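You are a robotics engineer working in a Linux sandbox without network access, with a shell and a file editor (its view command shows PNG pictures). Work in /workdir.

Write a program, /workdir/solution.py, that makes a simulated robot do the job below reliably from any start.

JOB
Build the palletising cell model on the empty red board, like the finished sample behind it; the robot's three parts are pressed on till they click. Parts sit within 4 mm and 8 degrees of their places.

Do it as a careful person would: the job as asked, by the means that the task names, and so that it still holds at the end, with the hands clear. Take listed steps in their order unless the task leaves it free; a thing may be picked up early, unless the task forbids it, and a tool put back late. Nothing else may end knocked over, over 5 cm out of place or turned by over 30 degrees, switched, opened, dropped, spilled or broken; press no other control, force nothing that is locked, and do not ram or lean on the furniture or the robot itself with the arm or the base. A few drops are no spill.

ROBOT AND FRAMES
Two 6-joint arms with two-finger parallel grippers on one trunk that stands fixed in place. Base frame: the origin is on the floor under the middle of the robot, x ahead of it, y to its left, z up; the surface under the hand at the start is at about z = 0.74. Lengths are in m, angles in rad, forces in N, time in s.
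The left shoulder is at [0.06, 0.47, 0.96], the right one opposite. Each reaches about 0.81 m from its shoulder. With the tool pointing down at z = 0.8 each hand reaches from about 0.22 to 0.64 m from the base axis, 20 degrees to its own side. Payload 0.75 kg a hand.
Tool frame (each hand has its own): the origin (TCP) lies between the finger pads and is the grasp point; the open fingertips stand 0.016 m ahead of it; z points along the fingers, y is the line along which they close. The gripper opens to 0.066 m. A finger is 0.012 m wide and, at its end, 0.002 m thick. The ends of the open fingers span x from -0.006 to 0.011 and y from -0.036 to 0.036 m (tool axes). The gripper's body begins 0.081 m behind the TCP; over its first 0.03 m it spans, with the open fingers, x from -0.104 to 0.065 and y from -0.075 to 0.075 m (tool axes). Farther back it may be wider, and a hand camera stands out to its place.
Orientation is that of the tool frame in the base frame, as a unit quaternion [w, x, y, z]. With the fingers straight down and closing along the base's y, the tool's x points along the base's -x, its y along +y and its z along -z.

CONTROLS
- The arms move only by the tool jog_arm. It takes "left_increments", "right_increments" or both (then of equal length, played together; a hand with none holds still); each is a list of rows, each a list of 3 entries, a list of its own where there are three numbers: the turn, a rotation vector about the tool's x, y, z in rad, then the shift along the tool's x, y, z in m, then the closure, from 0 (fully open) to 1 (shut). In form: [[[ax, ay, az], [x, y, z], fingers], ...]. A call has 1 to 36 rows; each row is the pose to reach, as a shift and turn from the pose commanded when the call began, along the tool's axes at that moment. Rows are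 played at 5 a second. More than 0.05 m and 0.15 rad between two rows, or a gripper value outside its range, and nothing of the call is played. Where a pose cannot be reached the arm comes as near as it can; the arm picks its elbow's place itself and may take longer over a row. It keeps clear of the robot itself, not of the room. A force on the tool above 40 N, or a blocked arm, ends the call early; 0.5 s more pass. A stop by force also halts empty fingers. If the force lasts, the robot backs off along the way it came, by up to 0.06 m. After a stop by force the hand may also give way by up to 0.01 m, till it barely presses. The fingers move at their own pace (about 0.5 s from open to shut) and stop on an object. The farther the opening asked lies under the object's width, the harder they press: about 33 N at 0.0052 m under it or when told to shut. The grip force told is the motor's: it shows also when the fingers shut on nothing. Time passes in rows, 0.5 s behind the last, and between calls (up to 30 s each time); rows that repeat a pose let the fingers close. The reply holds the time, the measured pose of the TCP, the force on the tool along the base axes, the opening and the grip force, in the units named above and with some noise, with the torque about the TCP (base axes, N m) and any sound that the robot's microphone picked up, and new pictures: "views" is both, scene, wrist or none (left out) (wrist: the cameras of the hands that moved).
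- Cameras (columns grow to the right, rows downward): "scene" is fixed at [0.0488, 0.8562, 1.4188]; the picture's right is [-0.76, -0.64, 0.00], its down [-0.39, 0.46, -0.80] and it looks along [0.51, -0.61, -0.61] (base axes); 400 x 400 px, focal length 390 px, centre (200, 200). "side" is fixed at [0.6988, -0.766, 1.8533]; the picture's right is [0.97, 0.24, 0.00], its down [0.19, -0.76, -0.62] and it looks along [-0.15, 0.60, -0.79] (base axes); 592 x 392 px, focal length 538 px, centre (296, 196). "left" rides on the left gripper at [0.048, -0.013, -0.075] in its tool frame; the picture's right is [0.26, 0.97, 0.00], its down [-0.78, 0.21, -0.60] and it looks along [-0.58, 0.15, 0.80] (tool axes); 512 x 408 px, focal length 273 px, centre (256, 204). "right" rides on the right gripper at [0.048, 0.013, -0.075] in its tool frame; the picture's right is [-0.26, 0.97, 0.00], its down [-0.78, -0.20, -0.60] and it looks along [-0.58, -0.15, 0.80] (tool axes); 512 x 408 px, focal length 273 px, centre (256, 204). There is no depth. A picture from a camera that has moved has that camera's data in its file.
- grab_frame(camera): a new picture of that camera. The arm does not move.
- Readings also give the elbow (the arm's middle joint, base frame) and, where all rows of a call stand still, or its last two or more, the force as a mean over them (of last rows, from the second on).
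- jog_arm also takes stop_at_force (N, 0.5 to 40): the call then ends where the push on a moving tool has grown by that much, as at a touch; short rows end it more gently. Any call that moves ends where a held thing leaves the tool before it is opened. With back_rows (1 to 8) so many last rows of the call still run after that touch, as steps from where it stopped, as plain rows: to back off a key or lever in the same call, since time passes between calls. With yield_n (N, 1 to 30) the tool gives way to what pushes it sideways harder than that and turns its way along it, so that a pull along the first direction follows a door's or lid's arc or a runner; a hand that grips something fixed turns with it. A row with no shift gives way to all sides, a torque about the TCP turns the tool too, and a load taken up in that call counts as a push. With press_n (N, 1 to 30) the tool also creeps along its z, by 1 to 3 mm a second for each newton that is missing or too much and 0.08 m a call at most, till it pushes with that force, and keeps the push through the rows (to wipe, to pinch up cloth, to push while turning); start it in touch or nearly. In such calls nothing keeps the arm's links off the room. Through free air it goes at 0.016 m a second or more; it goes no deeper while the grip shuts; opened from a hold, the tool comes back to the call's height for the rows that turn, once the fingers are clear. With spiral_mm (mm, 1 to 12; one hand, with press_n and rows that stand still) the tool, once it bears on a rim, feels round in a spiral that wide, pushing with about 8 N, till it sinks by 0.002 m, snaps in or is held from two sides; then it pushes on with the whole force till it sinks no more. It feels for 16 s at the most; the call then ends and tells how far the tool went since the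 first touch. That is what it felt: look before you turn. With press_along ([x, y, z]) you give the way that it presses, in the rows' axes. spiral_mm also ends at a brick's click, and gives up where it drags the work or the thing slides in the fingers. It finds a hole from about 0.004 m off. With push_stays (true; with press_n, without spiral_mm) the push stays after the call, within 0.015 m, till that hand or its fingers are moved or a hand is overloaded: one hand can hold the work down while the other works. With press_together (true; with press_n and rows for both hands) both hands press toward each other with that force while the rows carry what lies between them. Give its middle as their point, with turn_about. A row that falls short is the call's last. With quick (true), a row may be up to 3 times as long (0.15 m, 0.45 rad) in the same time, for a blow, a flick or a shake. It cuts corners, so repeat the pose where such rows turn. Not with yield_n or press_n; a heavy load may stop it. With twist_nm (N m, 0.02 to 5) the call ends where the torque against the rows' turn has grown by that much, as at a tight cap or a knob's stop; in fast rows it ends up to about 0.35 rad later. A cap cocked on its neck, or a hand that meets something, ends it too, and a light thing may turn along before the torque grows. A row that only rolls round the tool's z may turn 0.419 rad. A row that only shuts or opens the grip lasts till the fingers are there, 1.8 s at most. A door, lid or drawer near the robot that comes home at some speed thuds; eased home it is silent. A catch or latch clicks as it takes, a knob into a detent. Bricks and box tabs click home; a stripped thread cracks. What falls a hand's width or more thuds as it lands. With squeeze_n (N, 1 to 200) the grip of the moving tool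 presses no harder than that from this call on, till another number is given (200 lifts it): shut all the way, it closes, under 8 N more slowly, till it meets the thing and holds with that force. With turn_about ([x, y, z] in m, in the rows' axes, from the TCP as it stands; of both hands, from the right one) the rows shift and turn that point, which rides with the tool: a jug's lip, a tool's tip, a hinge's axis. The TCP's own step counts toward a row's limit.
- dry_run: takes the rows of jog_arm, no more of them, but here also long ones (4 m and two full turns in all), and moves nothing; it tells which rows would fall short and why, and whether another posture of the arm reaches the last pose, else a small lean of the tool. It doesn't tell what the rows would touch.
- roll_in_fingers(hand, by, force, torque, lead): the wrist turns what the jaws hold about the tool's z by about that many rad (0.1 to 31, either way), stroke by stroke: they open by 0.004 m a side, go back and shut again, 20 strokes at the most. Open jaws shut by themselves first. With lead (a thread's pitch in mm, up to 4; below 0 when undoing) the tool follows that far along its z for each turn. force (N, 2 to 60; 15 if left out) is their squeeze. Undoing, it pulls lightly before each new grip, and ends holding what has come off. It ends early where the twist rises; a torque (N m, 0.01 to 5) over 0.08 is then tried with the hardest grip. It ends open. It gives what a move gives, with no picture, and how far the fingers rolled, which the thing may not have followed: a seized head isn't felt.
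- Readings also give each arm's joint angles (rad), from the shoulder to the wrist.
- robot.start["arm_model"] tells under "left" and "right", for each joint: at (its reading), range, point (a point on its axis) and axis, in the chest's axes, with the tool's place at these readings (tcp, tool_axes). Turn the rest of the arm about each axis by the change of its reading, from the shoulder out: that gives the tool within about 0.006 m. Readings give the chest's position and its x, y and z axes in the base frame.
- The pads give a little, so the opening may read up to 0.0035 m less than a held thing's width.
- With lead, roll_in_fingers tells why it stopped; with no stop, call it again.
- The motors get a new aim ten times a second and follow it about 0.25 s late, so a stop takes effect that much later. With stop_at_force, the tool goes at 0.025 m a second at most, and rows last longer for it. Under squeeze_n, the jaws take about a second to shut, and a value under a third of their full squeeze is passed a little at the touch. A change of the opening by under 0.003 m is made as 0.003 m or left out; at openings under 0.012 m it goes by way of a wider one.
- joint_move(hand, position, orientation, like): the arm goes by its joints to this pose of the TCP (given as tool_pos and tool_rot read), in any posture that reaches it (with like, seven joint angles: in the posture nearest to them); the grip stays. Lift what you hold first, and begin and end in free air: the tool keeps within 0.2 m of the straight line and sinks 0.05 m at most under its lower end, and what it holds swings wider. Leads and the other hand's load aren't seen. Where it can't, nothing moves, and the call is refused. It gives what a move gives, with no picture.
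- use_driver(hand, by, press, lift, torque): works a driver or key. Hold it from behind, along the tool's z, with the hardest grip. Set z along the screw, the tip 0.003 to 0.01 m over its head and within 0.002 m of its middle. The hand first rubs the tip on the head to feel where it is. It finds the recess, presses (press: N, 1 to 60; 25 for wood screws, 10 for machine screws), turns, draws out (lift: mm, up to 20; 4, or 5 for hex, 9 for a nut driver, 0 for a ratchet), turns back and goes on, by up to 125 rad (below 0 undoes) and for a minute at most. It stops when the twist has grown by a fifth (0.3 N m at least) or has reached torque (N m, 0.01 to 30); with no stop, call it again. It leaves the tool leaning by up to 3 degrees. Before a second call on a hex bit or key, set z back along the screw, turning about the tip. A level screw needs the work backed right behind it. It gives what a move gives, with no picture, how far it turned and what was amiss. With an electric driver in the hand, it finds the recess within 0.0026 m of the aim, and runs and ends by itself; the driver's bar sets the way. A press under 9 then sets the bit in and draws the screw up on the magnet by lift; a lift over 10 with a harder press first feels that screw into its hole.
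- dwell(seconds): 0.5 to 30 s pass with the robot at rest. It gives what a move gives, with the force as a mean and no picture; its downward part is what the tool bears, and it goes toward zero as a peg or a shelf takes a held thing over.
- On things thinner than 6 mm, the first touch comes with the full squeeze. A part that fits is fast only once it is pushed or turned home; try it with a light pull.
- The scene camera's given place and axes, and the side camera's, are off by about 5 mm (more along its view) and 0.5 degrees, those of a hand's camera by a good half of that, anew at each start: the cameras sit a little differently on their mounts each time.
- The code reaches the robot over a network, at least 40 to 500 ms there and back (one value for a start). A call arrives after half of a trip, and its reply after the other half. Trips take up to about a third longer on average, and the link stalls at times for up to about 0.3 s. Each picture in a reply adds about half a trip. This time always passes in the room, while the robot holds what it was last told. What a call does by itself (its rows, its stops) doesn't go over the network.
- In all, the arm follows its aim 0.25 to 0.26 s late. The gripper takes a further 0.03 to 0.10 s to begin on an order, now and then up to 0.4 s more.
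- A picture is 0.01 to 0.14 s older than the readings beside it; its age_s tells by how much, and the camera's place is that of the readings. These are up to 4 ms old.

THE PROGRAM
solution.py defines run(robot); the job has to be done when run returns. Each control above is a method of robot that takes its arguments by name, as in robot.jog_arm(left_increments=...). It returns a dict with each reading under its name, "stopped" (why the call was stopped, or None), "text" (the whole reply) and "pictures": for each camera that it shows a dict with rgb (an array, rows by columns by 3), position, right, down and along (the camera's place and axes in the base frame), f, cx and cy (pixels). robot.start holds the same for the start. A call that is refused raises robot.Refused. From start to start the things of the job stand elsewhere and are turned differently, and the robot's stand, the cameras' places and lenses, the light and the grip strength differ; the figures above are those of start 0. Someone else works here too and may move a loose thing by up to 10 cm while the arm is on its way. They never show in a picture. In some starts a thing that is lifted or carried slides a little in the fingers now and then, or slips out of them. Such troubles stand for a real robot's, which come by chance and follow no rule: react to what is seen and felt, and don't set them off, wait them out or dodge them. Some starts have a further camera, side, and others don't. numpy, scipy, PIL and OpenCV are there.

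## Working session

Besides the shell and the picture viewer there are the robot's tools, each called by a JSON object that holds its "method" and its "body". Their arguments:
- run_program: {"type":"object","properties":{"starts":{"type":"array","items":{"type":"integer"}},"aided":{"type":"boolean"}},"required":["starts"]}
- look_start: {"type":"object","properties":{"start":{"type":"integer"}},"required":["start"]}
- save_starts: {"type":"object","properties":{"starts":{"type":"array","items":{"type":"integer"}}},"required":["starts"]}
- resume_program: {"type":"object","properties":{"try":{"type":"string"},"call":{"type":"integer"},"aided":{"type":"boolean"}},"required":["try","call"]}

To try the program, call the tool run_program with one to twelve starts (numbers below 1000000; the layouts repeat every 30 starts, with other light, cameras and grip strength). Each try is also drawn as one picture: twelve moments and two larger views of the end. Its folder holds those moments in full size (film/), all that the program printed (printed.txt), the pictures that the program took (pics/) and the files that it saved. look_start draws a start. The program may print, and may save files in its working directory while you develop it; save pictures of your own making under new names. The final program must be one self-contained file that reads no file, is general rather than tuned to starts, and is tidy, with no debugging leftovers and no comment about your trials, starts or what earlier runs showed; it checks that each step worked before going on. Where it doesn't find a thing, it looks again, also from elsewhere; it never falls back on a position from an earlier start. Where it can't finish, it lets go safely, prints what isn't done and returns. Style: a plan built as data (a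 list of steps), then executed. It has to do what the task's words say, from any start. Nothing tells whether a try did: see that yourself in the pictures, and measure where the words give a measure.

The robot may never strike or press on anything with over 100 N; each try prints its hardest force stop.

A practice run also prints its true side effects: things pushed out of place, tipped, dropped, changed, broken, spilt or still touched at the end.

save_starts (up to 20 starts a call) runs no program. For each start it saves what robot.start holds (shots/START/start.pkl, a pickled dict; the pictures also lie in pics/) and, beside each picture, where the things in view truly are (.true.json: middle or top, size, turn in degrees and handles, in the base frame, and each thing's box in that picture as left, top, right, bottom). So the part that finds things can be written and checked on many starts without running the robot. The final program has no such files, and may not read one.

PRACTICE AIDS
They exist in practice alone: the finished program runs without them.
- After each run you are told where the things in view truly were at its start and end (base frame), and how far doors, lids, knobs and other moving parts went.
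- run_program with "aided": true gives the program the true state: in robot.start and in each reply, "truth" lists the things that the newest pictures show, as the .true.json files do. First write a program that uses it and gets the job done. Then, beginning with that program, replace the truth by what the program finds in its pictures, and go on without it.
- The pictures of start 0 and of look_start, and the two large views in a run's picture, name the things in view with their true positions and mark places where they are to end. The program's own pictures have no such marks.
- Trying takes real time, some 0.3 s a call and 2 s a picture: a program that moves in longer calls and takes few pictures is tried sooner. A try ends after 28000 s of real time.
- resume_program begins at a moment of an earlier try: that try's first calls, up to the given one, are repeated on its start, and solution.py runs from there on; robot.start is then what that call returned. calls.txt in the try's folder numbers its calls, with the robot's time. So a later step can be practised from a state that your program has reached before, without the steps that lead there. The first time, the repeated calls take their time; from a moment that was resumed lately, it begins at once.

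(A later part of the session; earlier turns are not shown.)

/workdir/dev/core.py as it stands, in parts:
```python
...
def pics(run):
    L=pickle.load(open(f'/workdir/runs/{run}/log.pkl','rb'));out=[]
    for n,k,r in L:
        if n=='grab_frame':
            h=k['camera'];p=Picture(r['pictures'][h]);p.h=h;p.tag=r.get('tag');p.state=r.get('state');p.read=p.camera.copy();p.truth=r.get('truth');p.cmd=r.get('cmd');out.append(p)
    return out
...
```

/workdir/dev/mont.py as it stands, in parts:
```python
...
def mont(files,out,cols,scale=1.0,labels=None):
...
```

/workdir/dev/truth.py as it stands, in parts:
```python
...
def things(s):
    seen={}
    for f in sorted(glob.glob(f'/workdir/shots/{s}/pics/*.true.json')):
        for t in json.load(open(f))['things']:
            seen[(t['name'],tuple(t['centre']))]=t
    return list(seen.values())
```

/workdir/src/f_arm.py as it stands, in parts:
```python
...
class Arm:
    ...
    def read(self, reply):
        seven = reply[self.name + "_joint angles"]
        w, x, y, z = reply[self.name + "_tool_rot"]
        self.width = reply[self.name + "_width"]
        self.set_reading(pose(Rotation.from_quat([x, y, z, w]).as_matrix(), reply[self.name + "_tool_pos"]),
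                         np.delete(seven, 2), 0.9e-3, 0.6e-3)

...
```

```bash
cd /workdir; cat src/f_arm.py dev/lab.py dev/core.py dev/truth.py dev/mk.sh
```

```text
# ---------------------------------------------------------------- moving an arm

SAG = np.array([0, -2.7, -1.0, -10, -5.5, -15]) * 1e-3
PLAY = np.array([2.8, 5.5, 0.5, 2.5, 3.0, 3.5]) * 1e-3
PLAY_UNDER_LOAD = np.array([0, 1.5, 1.1, 0, 0, 0]) * 1e-3
AIM_NOISE = np.array([1.3, 2.0, 3.5, 2.0, 3.0, 2.0]) * 1e-3
WORTH_MOVING = np.array([0.5, 0.8, 1.2, 1.5, 1.5, 2.5]) * 1e-3


class Calibration:
    """A Kalman filter for how the hand truly lies, given the joint readings.

    Its state: joint offsets, flex under the arm's weight, a twist of the whole arm,
    a twist of the hand, and a remainder that holds only near the last posture.
    """
    SPREAD = np.r_[[0.022] * 6, 0, 0.002, 0.004, 0.015, 0.01, 0.02, [0.035] * 3, [0.01] * 3,
                   [0.008] * 3, [0.002] * 3, [0.004] * 3, [0.001] * 3]
    REMAINDER = slice(24, 30)

    def __init__(self, side):
        self.side, self.pivot = side, np.array([0.4, -0.2 * side, 0.9])
        self.state, self.cov = np.zeros(30), np.diag(self.SPREAD ** 2)

    def frames(self):
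        s = self.state
        return nudged(pose(p=self.pivot), s[12:18]) @ pose(p=-self.pivot), pose(rot(s[18:21]), s[21:24])

    def tool(self, q):
        s, (whole, hand) = self.state, self.frames()
        bent = q + s[:6] + s[6:12] * weight_torques(links(self.side, q))
        return nudged(whole @ links(self.side, bent).tool @ hand, s[self.REMAINDER])

    def slopes(self, q):
        chain = links(self.side, q)
        J, R, none = jacobian(chain), chain.tool[:3, :3], np.zeros((3, 3))
        whole = np.block([[np.eye(3), none], [-skew(chain.tool[:3, 3] - self.pivot), np.eye(3)]])
        return np.hstack([J, J * weight_torques(chain), whole, np.block([[R, none], [none, R]]), np.eye(6)])

    def doubt(self, q):
        A = self.slopes(q)
        return A @ self.cov @ A.T

    def postures(self, T):
        """Roughly the joint readings that put the tool at the poses T."""
        whole, hand = self.frames()
        typical = self.state[:6] + self.state[6:12] * [0, 9, 5, 0, 0.2, 0]
        return solve_joints(self.side, inv(whole) @ T @ inv(hand)) - typical

    def joints(self, T, near):
        """Exactly the joint readings that put the tool at T."""
        q = near + wrap(self.postures(T) - near)
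        q = q[np.argmin(np.abs(q - near).sum(1))]
        for _ in range(3 if np.isfinite(q).all() else 0):
            J = jacobian(links(self.side, q)) * np.r_[[0.2] * 3, [1] * 3][:, None]
            miss = twist_between(self.tool(q), T) * np.r_[[0.2] * 3, [1] * 3]
            q = q + np.linalg.solve(J.T @ J + 2e-5 * np.eye(6), J.T @ miss)
        return q

    def moved_by(self, distance):
        keep = np.ones(30)
        keep[self.REMAINDER] = math.exp(-distance / 0.6)
        self.state *= keep
        self.cov = self.cov * np.outer(keep, keep) + np.diag((1 - keep ** 2) * self.SPREAD ** 2)
        self.cov[self.REMAINDER, self.REMAINDER] += np.diag(0.03 * keep[-1] * self.SPREAD[self.REMAINDER] ** 2)

    def learn(self, q, twist, info):
        """Takes in that the tool lies off by twist, as found from this filter's doubt and info."""
        A = self.slopes(q)
        gain = self.cov @ A.T
        doubt = A @ gain
        self.state += gain @ np.linalg.solve(doubt, twist)
        self.cov -= gain @ np.linalg.solve(np.eye(6) + info @ doubt, info) @ gain.T


class Arm:
    """One arm. Poses are where the tool truly is; joint play and sag are allowed for."""

    def __init__(self, robot, name):
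        self.robot, self.name, self.side = robot, name, SIDES[name]
        self.calibration = Calibration(self.side)
        self.mount = nominal_mount(self.side)
        self.q, self.closure, self.heard = None, 0.0, ""
        self.lag_state, self.lag_cov = np.zeros((6, 2)), np.tile(np.eye(2) * 0.003 ** 2, (6, 1, 1))
        self.read(robot.start)
        self.aim = self.q + self.lag(self.q, 0)

    def read(self, reply):
        seven = reply[self.name + "_joint angles"]
        w, x, y, z = reply[self.name + "_tool_rot"]
        self.width = reply[self.name + "_width"]
        self.set_reading(pose(Rotation.from_quat([x, y, z, w]).as_matrix(), reply[self.name + "_tool_pos"]),
                         np.delete(seven, 2), 0.9e-3, 0.6e-3)

    def set_reading(self, T, q, turn_noise, joint_noise):
        weight = np.r_[[1 / turn_noise] * 3, [1 / 0.12e-3] * 3]
        chain = links(self.side, q)
        J = jacobian(chain) * weight[:, None]
        q = q + np.linalg.solve(J.T @ J + np.eye(6) / joint_noise ** 2, J.T @ (weight * twist_between(chain.tool, T)))
        travelled = 0.0 if self.q is None else np.abs(q - self.q) @ [1, 1, 1, 0.5, 0.5, 0.3]
        if travelled > 0.005:
            self.calibration.moved_by(travelled)
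            self.lag_cov += np.eye(2) * 0.002 ** 2 * min(1, travelled / 0.3)
        self.q = q

    @property
    def tool(self):
        return self.calibration.tool(self.q)

    def lag(self, q, heading):
        """How far the command has to lead each joint that moves the given way (0: rests mid-play)."""
        torque = weight_torques(links(self.side, q))
        play = PLAY + PLAY_UNDER_LOAD * np.abs(torque) + self.lag_state[:, 1]
        return SAG * torque + self.lag_state[:, 0] + heading * np.maximum(play, 0.001)

    def learn_lag(self, lead, heading):
        surprise = lead - self.lag(self.q, heading)
        for j in np.flatnonzero(heading):
            h = np.array([1, heading[j]])
            gain = self.lag_cov[j] @ h / (h @ self.lag_cov[j] @ h + AIM_NOISE[j] ** 2)
            self.lag_state[j] += gain * np.clip(surprise[j], -0.01, 0.01)
            self.lag_cov[j] += np.eye(2) * 0.0003 ** 2 - np.outer(gain, h @ self.lag_cov[j])

    def swing(self, q):
        """Goes by the joints to the readings q."""
        heading = np.where(np.abs(q - self.q) > 0.05, np.sign(q - self.q), 0)
        aim = np.clip(q + self.lag(q, heading), JOINT_LOW + 0.005, JOINT_HIGH - 0.005)
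        T = links(self.side, aim).tool
        x, y, z, w = Rotation.from_matrix(T[:3, :3]).as_quat()
        reply = self.robot.joint_move(hand=self.name, position=T[:3, 3].tolist(), orientation=[w, x, y, z],
                                      like=np.insert(aim, 2, 0).tolist())
        self.aim = aim
        self.read(reply)
        return reply

    def play(self, aims, closures=None, **options):
        """Plays commanded joint angles as rows."""
        closures = [self.closure] * len(aims) if closures is None else closures
        back = inv(links(self.side, self.aim).tool)
        steps = [back @ links(self.side, aim).tool for aim in aims]
        rows = [[rotvec(T[:3, :3]).tolist(), T[:3, 3].tolist(), float(c)] for T, c in zip(steps, closures)]
        reply = self.robot.jog_arm(**{self.name + "_increments": rows}, **options)
        self.read(reply)
        self.closure = closures[-1]
        self.aim = self.q if "now the measured one" in reply["text"] else aims[-1]
        return reply

    def glide(self, target, step=0.012, free=True, **options):
        """Moves the tool straight to the target, and then rests each joint in the middle of its play."""
        start, q, aims = self.tool, self.q, []
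        span = twist_between(start, target)
        count = int(min(30, 1 + max(norm(span[3:]) / step, norm(span[:3]) / 0.07)))
        shares = np.r_[np.arange(1, count) / count, 1 - 0.2 / count, 1]
        heading, anchor = np.zeros(6), self.q
        for share in shares:
            q = self.calibration.joints(blend(start, target, share), q)
            if not np.isfinite(q).all():
                raise Trouble("the arm cannot follow a straight line there")
            going = np.abs(q - anchor) > WORTH_MOVING
            heading, anchor = np.where(going, np.sign(q - anchor), heading), np.where(going, q, anchor)
            aims.append(q + self.lag(q, heading))
        reply = self.play(aims + [aims[-1]] * 2 + [q + self.lag(q, 0)], **options)
        if free and not reply["stopped"]:
            self.learn_lag(aims[-1] - self.q, heading)
        return reply

    def settle(self, target, tolerance=0.0004, step=0.012, tries=5):
        """Glides to the target and corrects till the readings agree."""
        for _ in range(tries):
            miss = twist_between(self.tool, target)
            if norm(miss[3:]) + 0.08 * norm(miss[:3]) < tolerance:
                return True
            self.glide(target, step)
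        return False

    def grip(self, opening):
        closure = 1 - np.clip(opening / FULL_OPENING, 0, 1)
        return self.play([self.aim] * 3, [closure] * 3)

    def look(self):
        picture = Picture(self.robot.grab_frame(camera=self.name)["pictures"][self.name])
        self.set_reading(picture.camera @ inv(nominal_mount(self.side)), self.q, 0.3e-3, 0.01)
        picture.camera = self.tool @ self.mount
        return picture

import pickle,time
SC=np.r_[[1/DEG]*3,[1000]*3]
np.set_printoptions(precision=2,suppress=True,linewidth=200)
class Rec:
    def __init__(s,robot):s.robot=robot;s.start=robot.start;s.Refused=robot.Refused;s.n=0;s.f=open('calls.log','w');s.last=robot.start
    def __getattr__(s,name):
        def f(**k):
            s.n+=1
            try:r=getattr(s.robot,name)(**k)
            except s.Refused as e:print('REFUSED',s.n,name,e);raise
            s.last={**s.last,**r};s.f.write(f'--- {s.n} {name} {str(k)[:200]}\n{r["text"]}\n');s.f.flush();return r
        return f
LOG=open('log.txt','w')
def say(*a):print(*a,file=LOG,flush=True)
def extra(r):return [l for l in r['text'].split('\n') if not l.startswith(('left_','right_','chest','time_s'))]
SURVEY=np.array([[-0.1,0.2,1.3,0,2.0,-0.3],[0.2,0.3,1.2,0,1.9,-0.2],[0.5,0.5,0.9,0,1.6,-0.9],[0.9,0.5,0.9,0,2.0,-0.5]])
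PARK=np.array([0,-0.3,1.7,0,1.6,0])
BO=Shape(BOARD)
def carry_twist(frm,to):return np.block([[np.eye(3),np.zeros((3,3))],[-skew(to-frm),np.eye(3)]])
def fing(a):return [(fingers(round(a.width*1000)),a.tool)]
def register(a,p,B,others=(),coarse=False):
    T=a.tool;A=-carry_twist(T[:3,3],B[:3,3]);cov=A@a.calibration.doubt(a.q)@A.T;st=None
    if coarse:
        c=coarse_match(p,likeness(p,np.zeros(3,np.float32)),BO,[B@pose(rot_z(x*DEG)) for x in(-4,0,4)],40,fing(a))
        if not c:return
        st=c[0][2]
    m=fit(p,BO,B,cov,fing(a)+list(others),24 if coarse else 6,start=st)
    if m.share>.45 and m.count>(400 if coarse else 60):
        tw=twist_between(T,B@inv(m.pose)@T);a.calibration.learn(a.q,tw,A.T@m.info@A*.3);p.camera=a.tool@a.mount
        say('reg',a.name,round(m.share,2),int(m.count),tw*SC)
    else:say('reg failed',round(m.share,2),int(m.count))
def tru(robot,name):
    return [pose(rot_z(t['yaw']*DEG),[*t['centre'][:2],t['foot_top_z'][0]]) for t in robot.last['truth'] if t['name']==name]
def setup(robot):
    arms={h:Arm(robot,h) for h in SIDES};B=tru(robot,'model board')[0]
    for a in arms.values():
        T=a.tool;T[2,3]=1.1;a.swing(a.calibration.joints(T,a.q));a.swing(PARK)
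    for h,a in arms.items():
        P=[Picture(robot.start['pictures'][h])]
        for k,q in enumerate(SURVEY[2:]):
            a.swing(q);robot.dwell(seconds=.5);p=a.look()
            if k==0:a.mount=find_mount(a.side,P+[p]);p.camera=a.tool@a.mount
            register(a,p,B,coarse=True)
        a.swing(PARK)
    return arms,B
def grasp_pose(point,closing,approach,pad=(.003,0,.008)):
    y=unit(np.array(closing,float));z=unit(np.array(approach,float));R=np.array([np.cross(y,z),y,z]).T
    return pose(R,point-R@pad)
def go(a,T):
    q=a.calibration.postures(T);ok=joint_room(q)>.02
    if not ok.any():raise Trouble('unreachable')
    q=q[ok][np.abs(q[ok]-a.q).sum(1).argmin()];return a.swing(a.calibration.joints(T,q))
def dump(p,items,others,name):
    im=(255*(p.rgb[...,::-1]/255.)**.7).astype(np.uint8);im=cv2.resize(im,None,fx=2,fy=2,interpolation=cv2.INTER_CUBIC)
    for k,(sh,T) in enumerate(items):
        L=outline(p,sh,T,[x for j,x in enumerate(items) if j!=k]+list(others),3)
        if len(L.points):
            for q in (p.project(apply(T,L.points))[0]+.5)*2-.5:cv2.circle(im,(int(round(q[0]*8)),int(round(q[1]*8))),7,(0,255,0),-1,cv2.LINE_AA,3)
    cv2.imwrite(name+'.jpg',im)
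import glob,pickle,sys,time
for f in sorted(glob.glob('/workdir/src/[a-y]_*.py')):
    exec(compile(open(f).read(),f,'exec'),globals())
np.set_printoptions(precision=2,suppress=True,linewidth=220)
def pics(run):
    L=pickle.load(open(f'/workdir/runs/{run}/log.pkl','rb'));out=[]
    for n,k,r in L:
        if n=='grab_frame':
            h=k['camera'];p=Picture(r['pictures'][h]);p.h=h;p.tag=r.get('tag');p.state=r.get('state');p.read=p.camera.copy();p.truth=r.get('truth');p.cmd=r.get('cmd');out.append(p)
    return out
def draw(p,items,others=(),scale=2,crop=None,gamma=0.7,step=2.0):
    im=(255*(p.rgb[...,::-1]/255.)**gamma).astype(np.uint8)
    im=cv2.resize(im,None,fx=scale,fy=scale,interpolation=cv2.INTER_CUBIC);allpx=[]
    for k,(sh,T) in enumerate(items):
        L=outline(p,sh,T,[x for j,x in enumerate(items) if j!=k]+list(others),step)
        if not len(L.points):continue
        px=(p.project(apply(T,L.points))[0]+.5)*scale-.5;allpx.append(px)
        for q,w in zip(px,L.weight):cv2.circle(im,(int(round(q[0]*8)),int(round(q[1]*8))),7,(0,255,0) if w>.5 else (255,255,0),-1,cv2.LINE_AA,3)
    if crop and allpx:
        a=np.vstack(allpx);c=((a.min(0)+a.max(0))/2).astype(int);r=crop*scale//2
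        im=cv2.copyMakeBorder(im,r,r,r,r,0)[c[1]:c[1]+2*r,c[0]:c[0]+2*r].copy()
    return im
sys.path.insert(0,'/workdir/dev')
from mont import mont
import json,glob
def things(s):
    seen={}
    for f in sorted(glob.glob(f'/workdir/shots/{s}/pics/*.true.json')):
        for t in json.load(open(f))['things']:
            seen[(t['name'],tuple(t['centre']))]=t
    return list(seen.values())
#!/bin/sh
cd /workdir; cat src/[a-y]_*.py dev/lab.py dev/$1.py > solution.py; python -m py_compile solution.py
```

View /workdir/start0/pics/000_side.png

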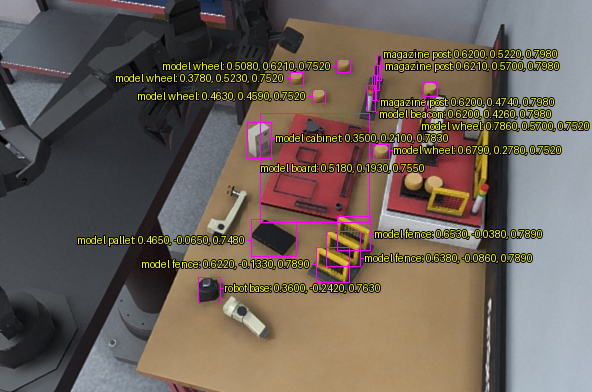

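View /workdir/start0/pics/000_scene.png

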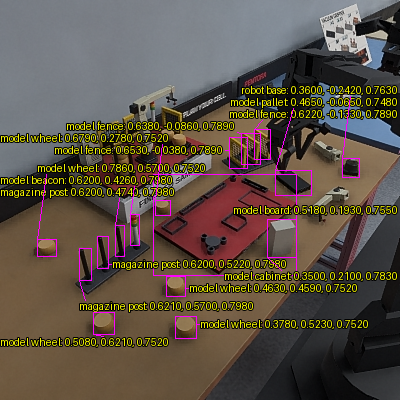

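```bash
cd /workdir; cat dev/exp7.py dev/exp8.py dev/exp6.py dev/mont.py; ls runs runs/011_start1 | head -60; python - <<'E'
import sys;sys.path.insert(0,'dev')
from truth import things
for t in things(0):print(t)
E
```

```text
def run(robot):
    robot=Rec(robot);base0=tru(robot,'robot base')[0];arms,B=setup(robot);a=arms['right'];rng=np.random.default_rng(0)
    BA=Shape(BASE)
    # servo test
    T=grasp_pose(np.array([.4,-.1,.9]),Y,-Z);go(a,T)
    for k in range(10):
        G=nudged(T,rng.normal(size=6)*np.r_[[.03]*3,[.02]*3]*(1 if k%2==0 else .08)) if k%2==0 else nudged(a.tool,rng.normal(size=6)*np.r_[[.005]*3,[.001]*3]);o=[]
        for i in range(4):a.glide(G);m=twist_between(a.tool,G)*SC;o.append(f'{norm(m[3:5]):.1f}/{m[5]:.1f}')
        a.read(robot.dwell(seconds=3));m=twist_between(a.tool,G)*SC;say(k,o,f'after 3s {norm(m[:3]):.2f}/{norm(m[3:]):.2f}',robot.last['right_contact_force'],(a.lag_state.T*1000).ravel().round())
    # base
    P=base0;seat=B@at(*BASE_SEAT,DECK);best=None
    for yaw in(0,90,180,270):
      for tilt in(0,-15,15):
        g=grasp_pose(np.array([0,0,.026]),rot_z(yaw*DEG)@Y,rot_z(yaw*DEG)@rot_y(tilt*DEG)@-Z)
        r=min(joint_room(a.calibration.postures(U@g))[0] for U in(shifted(P,.08*Z),P,seat,shifted(seat,.08*Z)))-abs(tilt)*.01
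        if best is None or r>best[0]:best=(r,g,yaw,tilt)
    g=best[1];say('grasp',best[0],best[2:])
    go(a,shifted(P@g,.15*Z));a.settle(shifted(P@g,.05*Z),.002)
    p=a.look();c=coarse_match(p,likeness(p,np.zeros(3,np.float32)),BA,[P],50,fing(a));m=fit(p,BA,P,spread([1*DEG,1*DEG,4*DEG],[.01,.01,.004]),fing(a),12,start=c[0][2]);say('base',m.share,twist_between(P,m.pose)*SC);P=m.pose;dump(p,[(BA,P)],fing(a),'a1')
    a.settle(P@g);p=a.look();m=fit(p,BA,P,spread(1*DEG,.002),fing(a),12);say('at grasp',m.share,twist_between(P,m.pose)*SC);P=m.pose;dump(p,[(BA,P)],fing(a),'a2')
    a.grip(0);say('width',a.width,robot.last['right_gripper_force']);H=inv(a.tool)@P
    a.glide(shifted(a.tool,.05*Z),free=False);go(a,shifted(seat@g,.08*Z));a.settle(shifted(seat,.025*Z)@inv(H),.002)
    for k,h in enumerate((.013,.013,None)):
        p=a.look();register(a,p,B,[(BA,a.tool@H)]);m=fit(p,BA,a.tool@H,spread(2*DEG,.002),fing(a)+[(BO,B)],12);say('held',m.share,twist_between(a.tool@H,m.pose)*SC,'to seat',twist_between(seat,m.pose)*SC);H=inv(a.tool)@m.pose;dump(p,[(BA,m.pose),(BO,B)],fing(a),f'b{k}')
        if h:a.settle(shifted(seat,h*Z)@inv(H))
    r=a.glide(shifted(seat,4*MM*Z)@inv(H),.004,free=False);say(twist_between(seat,a.tool@H)*SC,r['right_contact_force'],extra(r)[1:])
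    for n in(6,10,14,18,22,26,30):
        r=a.play([a.aim]*10,press_n=n,press_along=(a.tool[:3,:3].T@-Z).tolist());say(n,twist_between(seat,a.tool@H)*SC,r['right_contact_force'],extra(r)[1:],[k for k in r if not k.startswith(('left','right'))])
        if 'click' in r['text'] or r['stopped']:break
    a.play([a.aim]*2);say('still',twist_between(seat,a.tool@H)*SC,robot.last['right_contact_force'])
    p=a.look();register(a,p,B,[(BA,a.tool@H)]);m=fit(p,BA,a.tool@H,spread(2*DEG,.002),fing(a)+[(BO,B)],12);say('end',m.share,twist_between(a.tool@H,m.pose)*SC,'to seat',twist_between(seat,m.pose)*SC);dump(p,[(BA,m.pose),(BO,B)],fing(a),'c')
    a.play([a.q+a.lag(a.q,0)]*2);a.grip(.066);a.glide(shifted(a.tool,.05*Z))
    p=a.look();register(a,p,B,[(BA,seat)]);m=fit(p,BA,seat,spread(2*DEG,.002),fing(a)+[(BO,B)],12);say('after',m.share,twist_between(seat,m.pose)*SC);dump(p,[(BA,m.pose),(BO,B)],fing(a),'d')
def run(robot):
    robot=Rec(robot);arms={h:Arm(robot,h) for h in SIDES};a=arms['right'];D=[];rng=np.random.default_rng(0)
    l=arms['left'];T=l.tool;T[2,3]=1.1;l.swing(l.calibration.joints(T,l.q));l.swing(PARK)
    a.swing(PARK);a.grip(0)
    for tilt,p in((0,[.45,-.52]),(30,[.62,-.55])):
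        G=grasp_pose(np.array([*p,.745]),Y,rot_y(-tilt*DEG)@-Z);go(a,shifted(G,.1*Z));a.glide(shifted(G,.03*Z));a.glide(shifted(G,-.008*Z),.004,free=False);q0=a.q.copy()
        J=jacobian(links(1,q0));K=np.array([43,265,227,100,100,30])
        for i in range(45):
            F=np.r_[0,0,0,rng.normal(size=2)*[3,1],-rng.uniform(8,24)];F[:3]=rng.normal(size=3)*.15
            aim=q0+a.lag(q0,0)+J.T@F/K;n=int(2+np.abs(aim-a.aim).max()/.02)
            r=a.play([a.aim+(aim-a.aim)*t for t in np.linspace(0,1,n)[1:]]+[aim]*2);D.append((tilt,aim,a.q.copy(),np.r_[r['right_moment'],r['right_contact_force']],F,r['stopped']))
        a.play([a.aim+(q0-a.aim)*t for t in np.linspace(0,1,6)[1:]]);a.glide(shifted(G,.15*Z),free=False)
    pickle.dump(D,open('d.pkl','wb'))
SURVEY=[[0.9,0.5,0.9,0,2.0,-0.5],[0.5,0.5,0.9,0,1.6,-0.9],[0.2,0.3,1.2,0,1.9,-0.2],[-0.1,0.2,1.3,0,2.0,-0.3]]
PARK=[0,-0.3,1.7,0,1.6,0]
def snap(x,h,tag):
    x.call('dwell',seconds=0.5);x.call('grab_frame',camera=h);x.log[-1][2]['tag']=tag;x.log[-1][2]['state']={k:v for k,v in x.r.items() if k not in('pictures','text','truth')}
def run(robot):
    import time;t0=time.time()
    x=X(robot);x.log.append(('start',{},robot.start))
    for h in SIGN:
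        q=q6(x.r,h);T=fk(h,q);T[2,3]=1.1;x.go(h,T,q);x.goq(h,PARK)
    for h in SIGN:
        for q in SURVEY[::-1]:x.goq(h,q);snap(x,h,'survey')
        B=[t for t in robot.start.get('truth',[]) if t['name']=='model board']
        if B:
            c=np.array(B[0]['centre']);rng=np.random.default_rng(1);n=0
            pts=np.array([[0,.036,.016,1],[0,-.036,.016,1],[-.104,.05,-.081,1],[-.104,-.05,-.081,1],[.065,.075,-.081,1],[.065,-.075,-.081,1],[0,0,-.2,1]])
            for _ in range(400000):
                q=rng.uniform([.2,0,.3,-1.3,.3,-3],[1.4,1.2,2.2,1.3,2,3]);T=fk(h,q);P=pts@T.T
                if P[:,2].min()<.88 or T[2,3]>1.0 or P[:,0].max()>.66 or T[0,3]<.25 or T[2,2]>-.6 or SIGN[h]*T[1,3]<-.15:continue
                v=inv(T@cam_in_tool(h))@np.r_[c,1]
                if not(0<v[2]<.4 and abs(v[0]/v[2])<.5 and -.6<v[1]/v[2]<0):continue
                U=fk(h,q6(x.r,h));U[2,3]=1.06;u=ik(h,U)
                q0=q6(x.r,h);q0[1]-=.25;x.goq(h,q0);q1=q.copy();q1[1]-=.25;x.goq(h,q1);x.goq(h,q);snap(x,h,'cal');n+=1
                if n>=14:break
            q0=q6(x.r,h);q0[1]-=.3;x.goq(h,q0)
        x.goq(h,PARK)
    x.save();print('t',t0%10000,time.time()%10000)
import sys,cv2,numpy as np
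def mont(files,out,cols,scale=1.0,labels=None):
    ims=[cv2.imread(f) if isinstance(f,str) else f for f in files]
    ims=[cv2.resize(i,None,fx=scale,fy=scale,interpolation=cv2.INTER_CUBIC) if scale!=1 else i for i in ims]
    h=max(i.shape[0] for i in ims);w=max(i.shape[1] for i in ims)
    rows=(len(ims)+cols-1)//cols
    M=np.zeros((rows*h,cols*w,3),np.uint8)
    for k,i in enumerate(ims):
        r,c=divmod(k,cols);M[r*h:r*h+i.shape[0],c*w:c*w+i.shape[1]]=i
        if labels: cv2.putText(M,str(labels[k]),(c*w+3,r*h+14),0,0.5,(0,255,255),1)
    cv2.imwrite(out,M)
if __name__=='__main__':
    mont(sys.argv[4:],sys.argv[1],int(sys.argv[2]),float(sys.argv[3]),[f.split('/')[-3]+'/'+f.split('/')[-1][:-4] if f.count('/')>1 else f for f in sys.argv[4:]])
runs:
003_start0
004_start28
005_start0
006_start0
007_start0
008_start0
009_start0
010_start0
011_start1
011_start12
011_start20
011_start4
012_start1
013_start1
014_start2
015_start2
016_start1
016_start12
017_start2

runs/011_start1:
calls.txt
film
film.png
log.pkl
pics
printed.txt
solution.py
{'name': 'model board', 'centre': [0.518, 0.193, 0.755], 'size': [0.34, 0.22, 0.03], 'yaw': -92.0, 'tilt': 0, 'foot_top_z': [0.74, 0.77], 'box': [260, 113, 369, 222]}
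{'name': 'magazine post', 'centre': [0.621, 0.57, 0.798], 'size': [0.01, 0.01, 0.1], 'yaw': -90.0, 'tilt': 0, 'foot_top_z': [0.748, 0.848], 'box': [377, 55, 381, 80]}
{'name': 'model fence', 'centre': [0.653, -0.038, 0.789], 'size': [0.078, 0.009, 0.082], 'yaw': -18.0, 'tilt': 0, 'foot_top_z': [0.748, 0.83], 'box': [337, 216, 370, 250]}
{'name': 'magazine post', 'centre': [0.62, 0.522, 0.798], 'size': [0.01, 0.01, 0.1], 'yaw': -90.0, 'tilt': 0, 'foot_top_z': [0.748, 0.848], 'box': [374, 65, 379, 90]}
{'name': 'model fence', 'centre': [0.638, -0.086, 0.789], 'size': [0.078, 0.009, 0.082], 'yaw': -18.0, 'tilt': 0, 'foot_top_z': [0.748, 0.83], 'box': [326, 231, 360, 266]}
{'name': 'magazine post', 'centre': [0.62, 0.474, 0.798], 'size': [0.01, 0.01, 0.1], 'yaw': -90.0, 'tilt': 0, 'foot_top_z': [0.748, 0.848], 'box': [372, 75, 376, 100]}
{'name': 'model fence', 'centre': [0.622, -0.133, 0.789], 'size': [0.078, 0.009, 0.082], 'yaw': -18.0, 'tilt': 0, 'foot_top_z': [0.748, 0.83], 'box': [316, 247, 349, 282]}
{'name': 'model beacon', 'centre': [0.62, 0.426, 0.798], 'size': [0.015, 0.015, 0.1], 'yaw': -90.0, 'tilt': 0, 'foot_top_z': [0.748, 0.848], 'box': [367, 85, 375, 111]}
{'name': 'model pallet', 'centre': [0.465, -0.065, 0.748], 'size': [0.056, 0.096, 0.016], 'yaw': -111.0, 'tilt': 0, 'foot_top_z': [0.74, 0.756], 'box': [251, 219, 296, 256]}
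{'name': 'model cabinet', 'centre': [0.35, 0.21, 0.783], 'size': [0.05, 0.032, 0.086], 'yaw': 55.0, 'tilt': 0, 'foot_top_z': [0.74, 0.826], 'box': [247, 122, 271, 158]}
{'name': 'model wheel', 'centre': [0.463, 0.459, 0.752], 'size': [0.041, 0.041, 0.024], 'yaw': 120.0, 'tilt': 0, 'foot_top_z': [0.74, 0.764], 'box': [312, 89, 325, 103]}
{'name': 'model wheel', 'centre': [0.786, 0.57, 0.752], 'size': [0.041, 0.041, 0.024], 'yaw': -126.0, 'tilt': 0, 'foot_top_z': [0.74, 0.764], 'box': [423, 82, 437, 96]}
{'name': 'model wheel', 'centre': [0.679, 0.278, 0.752], 'size': [0.041, 0.041, 0.024], 'yaw': 33.0, 'tilt': 0, 'foot_top_z': [0.74, 0.764], 'box': [373, 144, 389, 159]}
{'name': 'model wheel', 'centre': [0.508, 0.621, 0.752], 'size': [0.041, 0.041, 0.024], 'yaw': -104.0, 'tilt': 0, 'foot_top_z': [0.74, 0.764], 'box': [337, 59, 350, 72]}
{'name': 'model wheel', 'centre': [0.378, 0.523, 0.752], 'size': [0.041, 0.041, 0.024], 'yaw': 44.0, 'tilt': 0, 'foot_top_z': [0.74, 0.764], 'box': [290, 72, 303, 85]}
{'name': 'robot base', 'centre': [0.36, -0.242, 0.763], 'size': [0.046, 0.046, 0.047], 'yaw': 24.0, 'tilt': 0, 'foot_top_z': [0.74, 0.787], 'box': [198, 277, 220, 303]}
```

```bash
cd /workdir; export OMP_NUM_THREADS=1 OPENBLAS_NUM_THREADS=1; cat > /tmp/a.py <<'E'
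exec(open('dev/core.py').read())
for s in (1,4):
    P=[p for p in pics(f'011_start{s}') if p.tag=='survey']
    mont([(255*(p.rgb[...,::-1]/255.)**.8).astype(np.uint8) for p in P],f'view/s{s}.png',4,1.0,[p.h for p in P])
    print([p.camera[:3,3].round(2).tolist() for p in P])
E
python /tmp/a.py; ls -la view/s1.png view/s4.png
```

```text
[[0.38, 0.5, 1.16], [0.42, 0.4, 1.14], [0.49, 0.27, 1.11], [0.33, 0.15, 1.13], [0.39, -0.5, 1.16], [0.42, -0.4, 1.14], [0.49, -0.27, 1.11], [0.33, -0.15, 1.13]]
[[0.39, 0.5, 1.16], [0.42, 0.4, 1.14], [0.49, 0.27, 1.11], [0.33, 0.15, 1.13], [0.39, -0.5, 1.16], [0.42, -0.4, 1.14], [0.49, -0.27, 1.11], [0.33, -0.15, 1.13]]
-rw-r--r-- 1 agent agent 2383169 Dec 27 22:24 view/s1.png
-rw-r--r-- 1 agent agent 2439874 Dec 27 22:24 view/s4.png
```

View /workdir/view/s1.png

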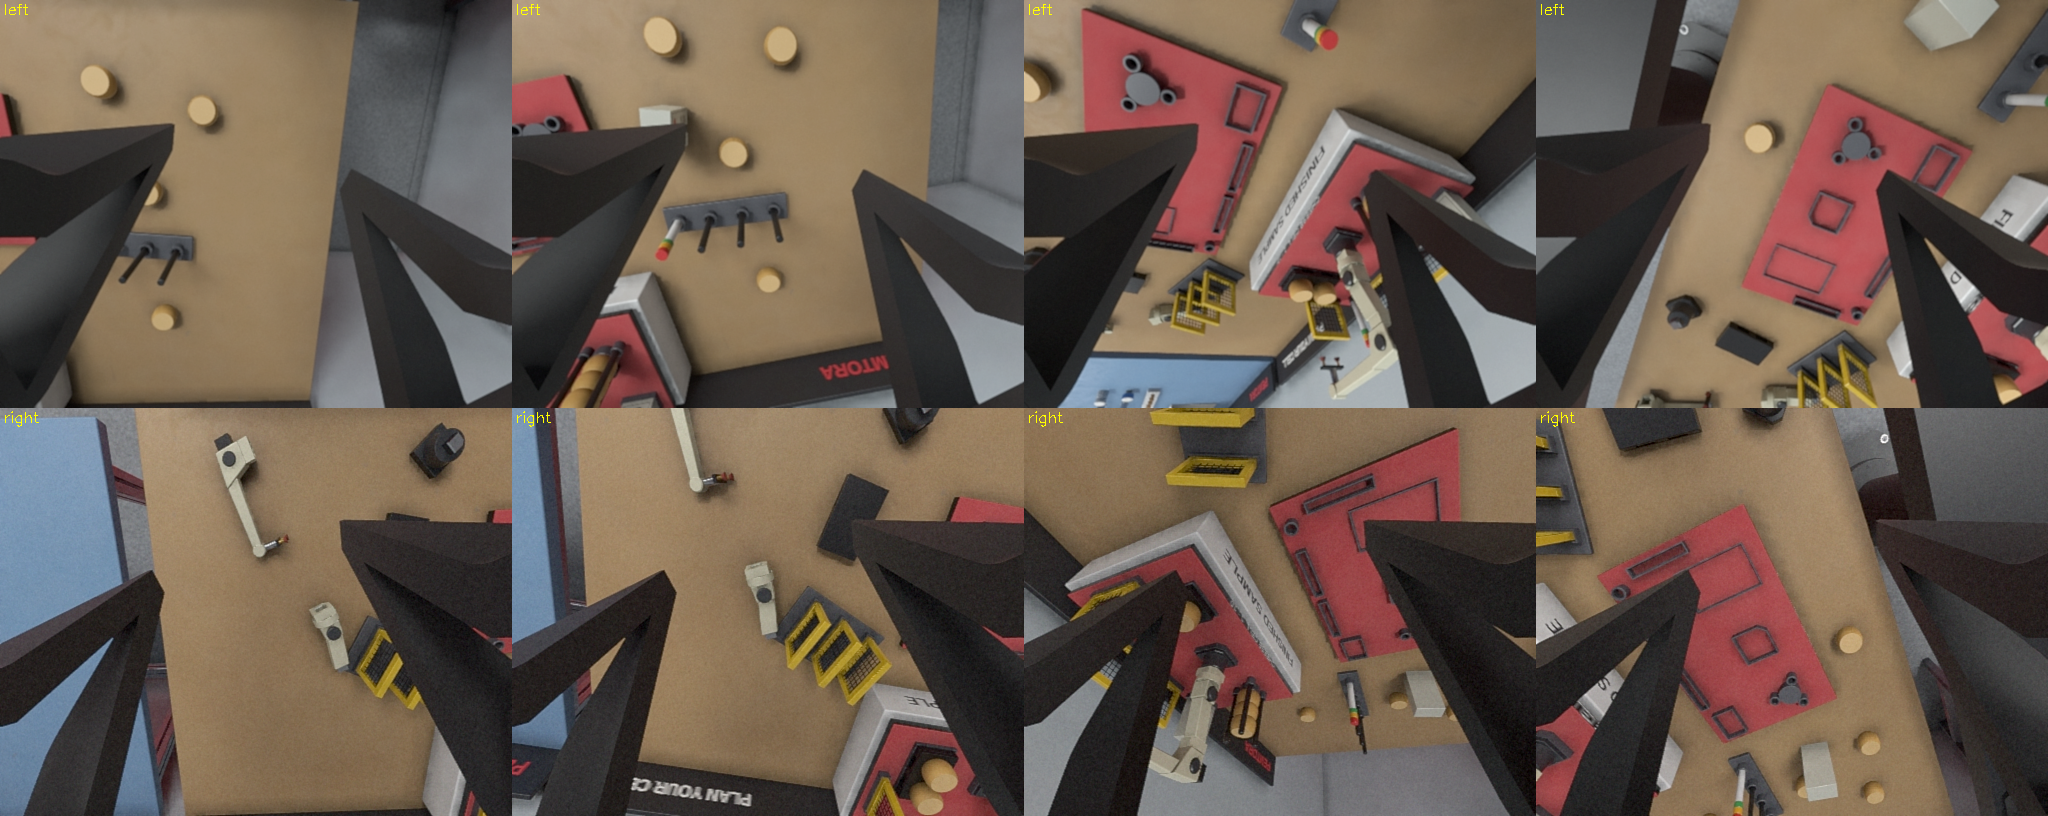

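View /workdir/view/s4.png

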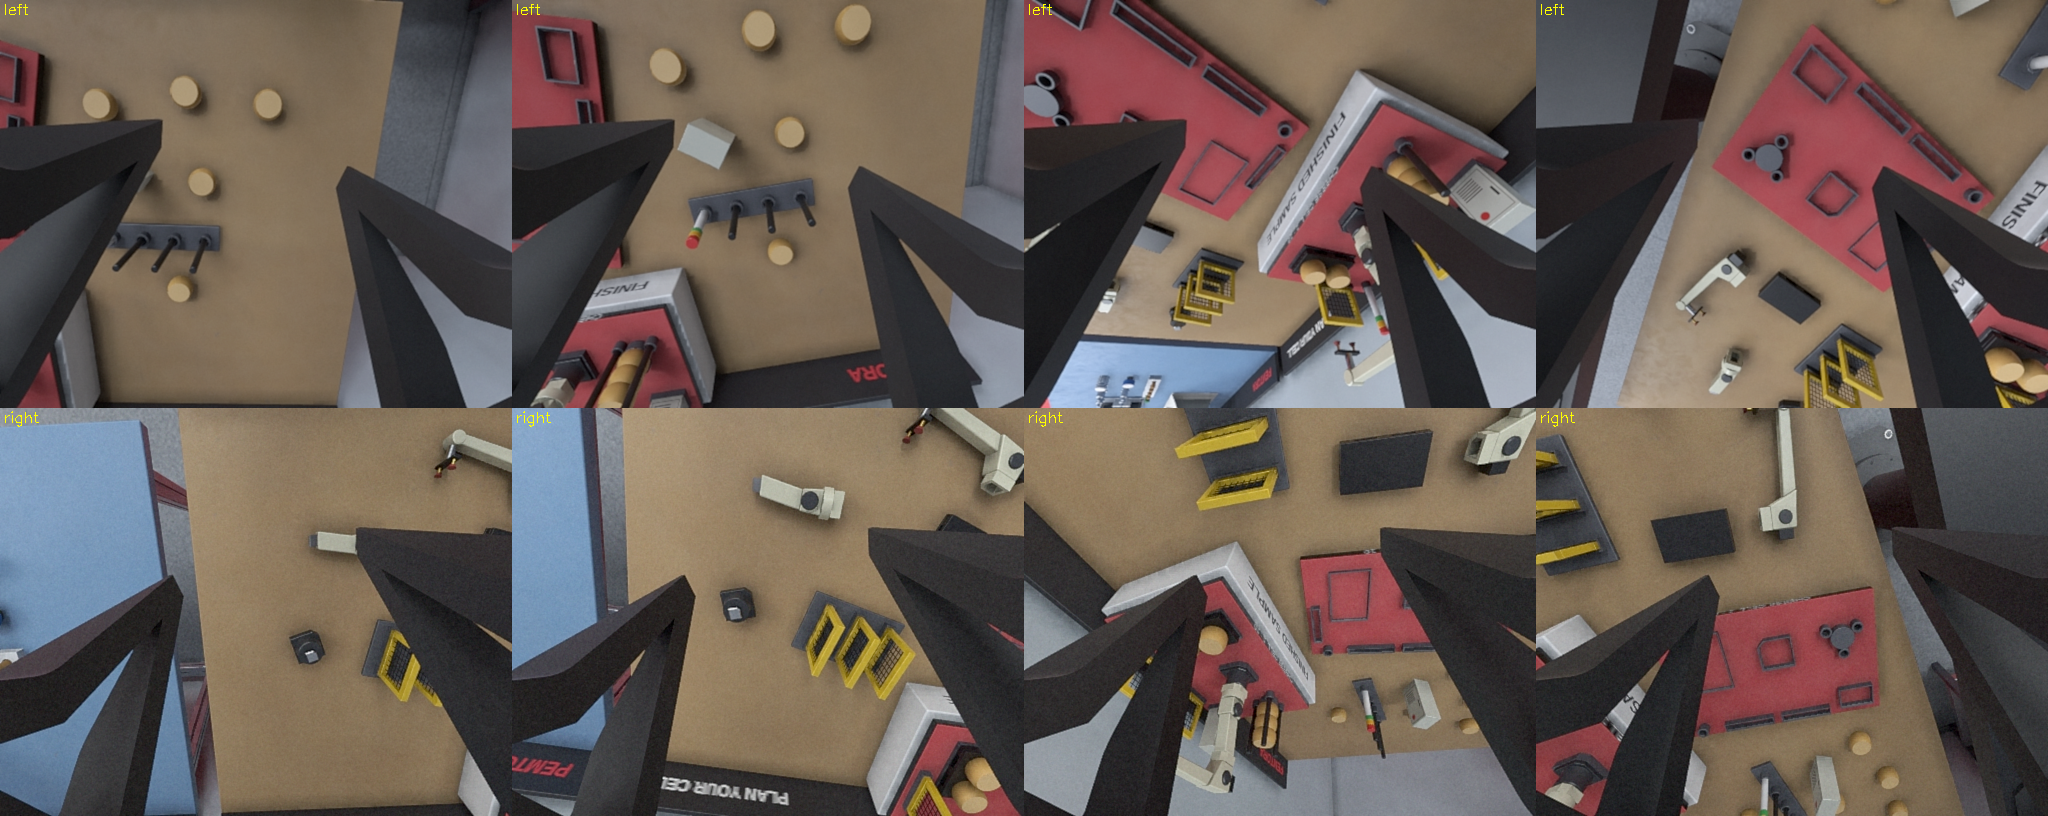

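```bash
cd /workdir; export OMP_NUM_THREADS=1 OPENBLAS_NUM_THREADS=1
python - <<'E'
import sys;sys.path.insert(0,'dev')
from truth import things
import numpy as np,collections
R=collections.defaultdict(list)
for s in range(30):
    T=things(s)
    for t in T:R[t['name']].append(t['centre'][:2]+[s])
    b=[t for t in T if t['name']=='model board'][0]
    f=[t for t in T if t['name']=='model fence']
    print(s,b['centre'][:2],b['yaw'],'fence',f[1]['centre'][:2],f[0]['yaw'],[(t['name'],t['centre'],t['yaw'],t['tilt']) for t in T if 'arm' in t['name']])
for k,v in R.items():
    v=np.array(v);d=np.minimum(np.hypot(v[:,0]-.06,v[:,1]-.47),np.hypot(v[:,0]-.06,v[:,1]+.47));print(k,len(v),v.min(0)[:2],v.max(0)[:2],np.sort(d)[-4:].round(2))
E
```

```text
0 [0.518, 0.193] -92.0 fence [0.638, -0.086] -18.0 []
1 [0.469, 0.01] -89.0 fence [0.59, -0.273] -23.0 []
2 [0.509, 0.029] -93.0 fence [0.61, -0.246] -1.0 []
3 [0.531, 0.019] -85.0 fence [0.627, -0.322] 5.0 []
4 [0.444, 0.076] -15.0 fence [0.59, -0.254] -12.0 []
5 [0.503, -0.003] -93.0 fence [0.634, -0.287] 7.0 []
6 [0.491, -0.022] -93.0 fence [0.622, -0.299] 11.0 []
7 [0.472, -0.049] -86.0 fence [0.537, -0.357] -2.0 []
8 [0.436, 0.075] -88.0 fence [0.617, -0.263] 20.0 []
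9 [0.472, 0.155] -89.0 fence [0.605, -0.137] 4.0 []
10 [0.49, 0.112] -88.0 fence [0.661, -0.196] -15.0 []
11 [0.441, 0.042] 164.0 fence [0.57, -0.232] 2.0 []
12 [0.438, -0.015] -85.0 fence [0.592, -0.295] 9.0 []
13 [0.448, -0.036] -178.0 fence [0.523, -0.296] 13.0 []
14 [0.573, 0.085] -91.0 fence [0.676, -0.236] -16.0 []
15 [0.456, 0.029] -90.0 fence [0.649, -0.286] -8.0 []
16 [0.476, 0.072] -168.0 fence [0.66, -0.214] 1.0 []
17 [0.453, 0.04] -90.0 fence [0.533, -0.234] -4.0 []
18 [0.523, 0.185] -86.0 fence [0.588, -0.12] -3.0 []
19 [0.493, 0.093] -89.0 fence [0.631, -0.185] -7.0 []
20 [0.464, -0.058] 79.0 fence [0.576, -0.342] 2.0 []
21 [0.458, 0.064] -92.0 fence [0.599, -0.225] -8.0 []
22 [0.423, 0.037] 90.0 fence [0.547, -0.245] 5.0 []
23 [0.519, 0.068] -88.0 fence [0.649, -0.234] 0.0 []
24 [0.438, 0.03] 18.0 fence [0.56, -0.284] 26.0 []
25 [0.489, 0.023] -91.0 fence [0.652, -0.303] 20.0 []
26 [0.449, 0.028] -89.0 fence [0.572, -0.272] 7.0 []
27 [0.441, 0.105] -162.0 fence [0.594, -0.22] -1.0 []
28 [0.438, 0.061] -92.0 fence [0.537, -0.271] 2.0 [('upper arm', [0.699, -0.252, 0.758], 170.0, 92)]
29 [0.526, 0.083] -93.0 fence [0.589, -0.188] 0.0 []
model board 30 [ 0.423 -0.058] [0.573 0.193] [0.63 0.64 0.64 0.65]
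magazine post 89 [0.464 0.227] [0.708 0.59 ] [0.62 0.63 0.63 0.65]
model fence 90 [ 0.512 -0.407] [ 0.69  -0.038] [0.69 0.69 0.69 0.73]
model beacon 30 [0.521 0.18 ] [0.733 0.467] [0.59 0.6  0.6  0.67]
model pallet 30 [ 0.318 -0.326] [ 0.527 -0.046] [0.55 0.56 0.57 0.58]
model cabinet 30 [ 0.293 -0.096] [0.722 0.653] [0.67 0.68 0.68 0.71]
model wheel 150 [0.271 0.058] [0.786 0.64 ] [0.67 0.69 0.69 0.73]
robot base 30 [ 0.287 -0.538] [ 0.714 -0.192] [0.58 0.66 0.66 0.69]
upper arm 1 [ 0.699 -0.252] [ 0.699 -0.252] [0.68]
```

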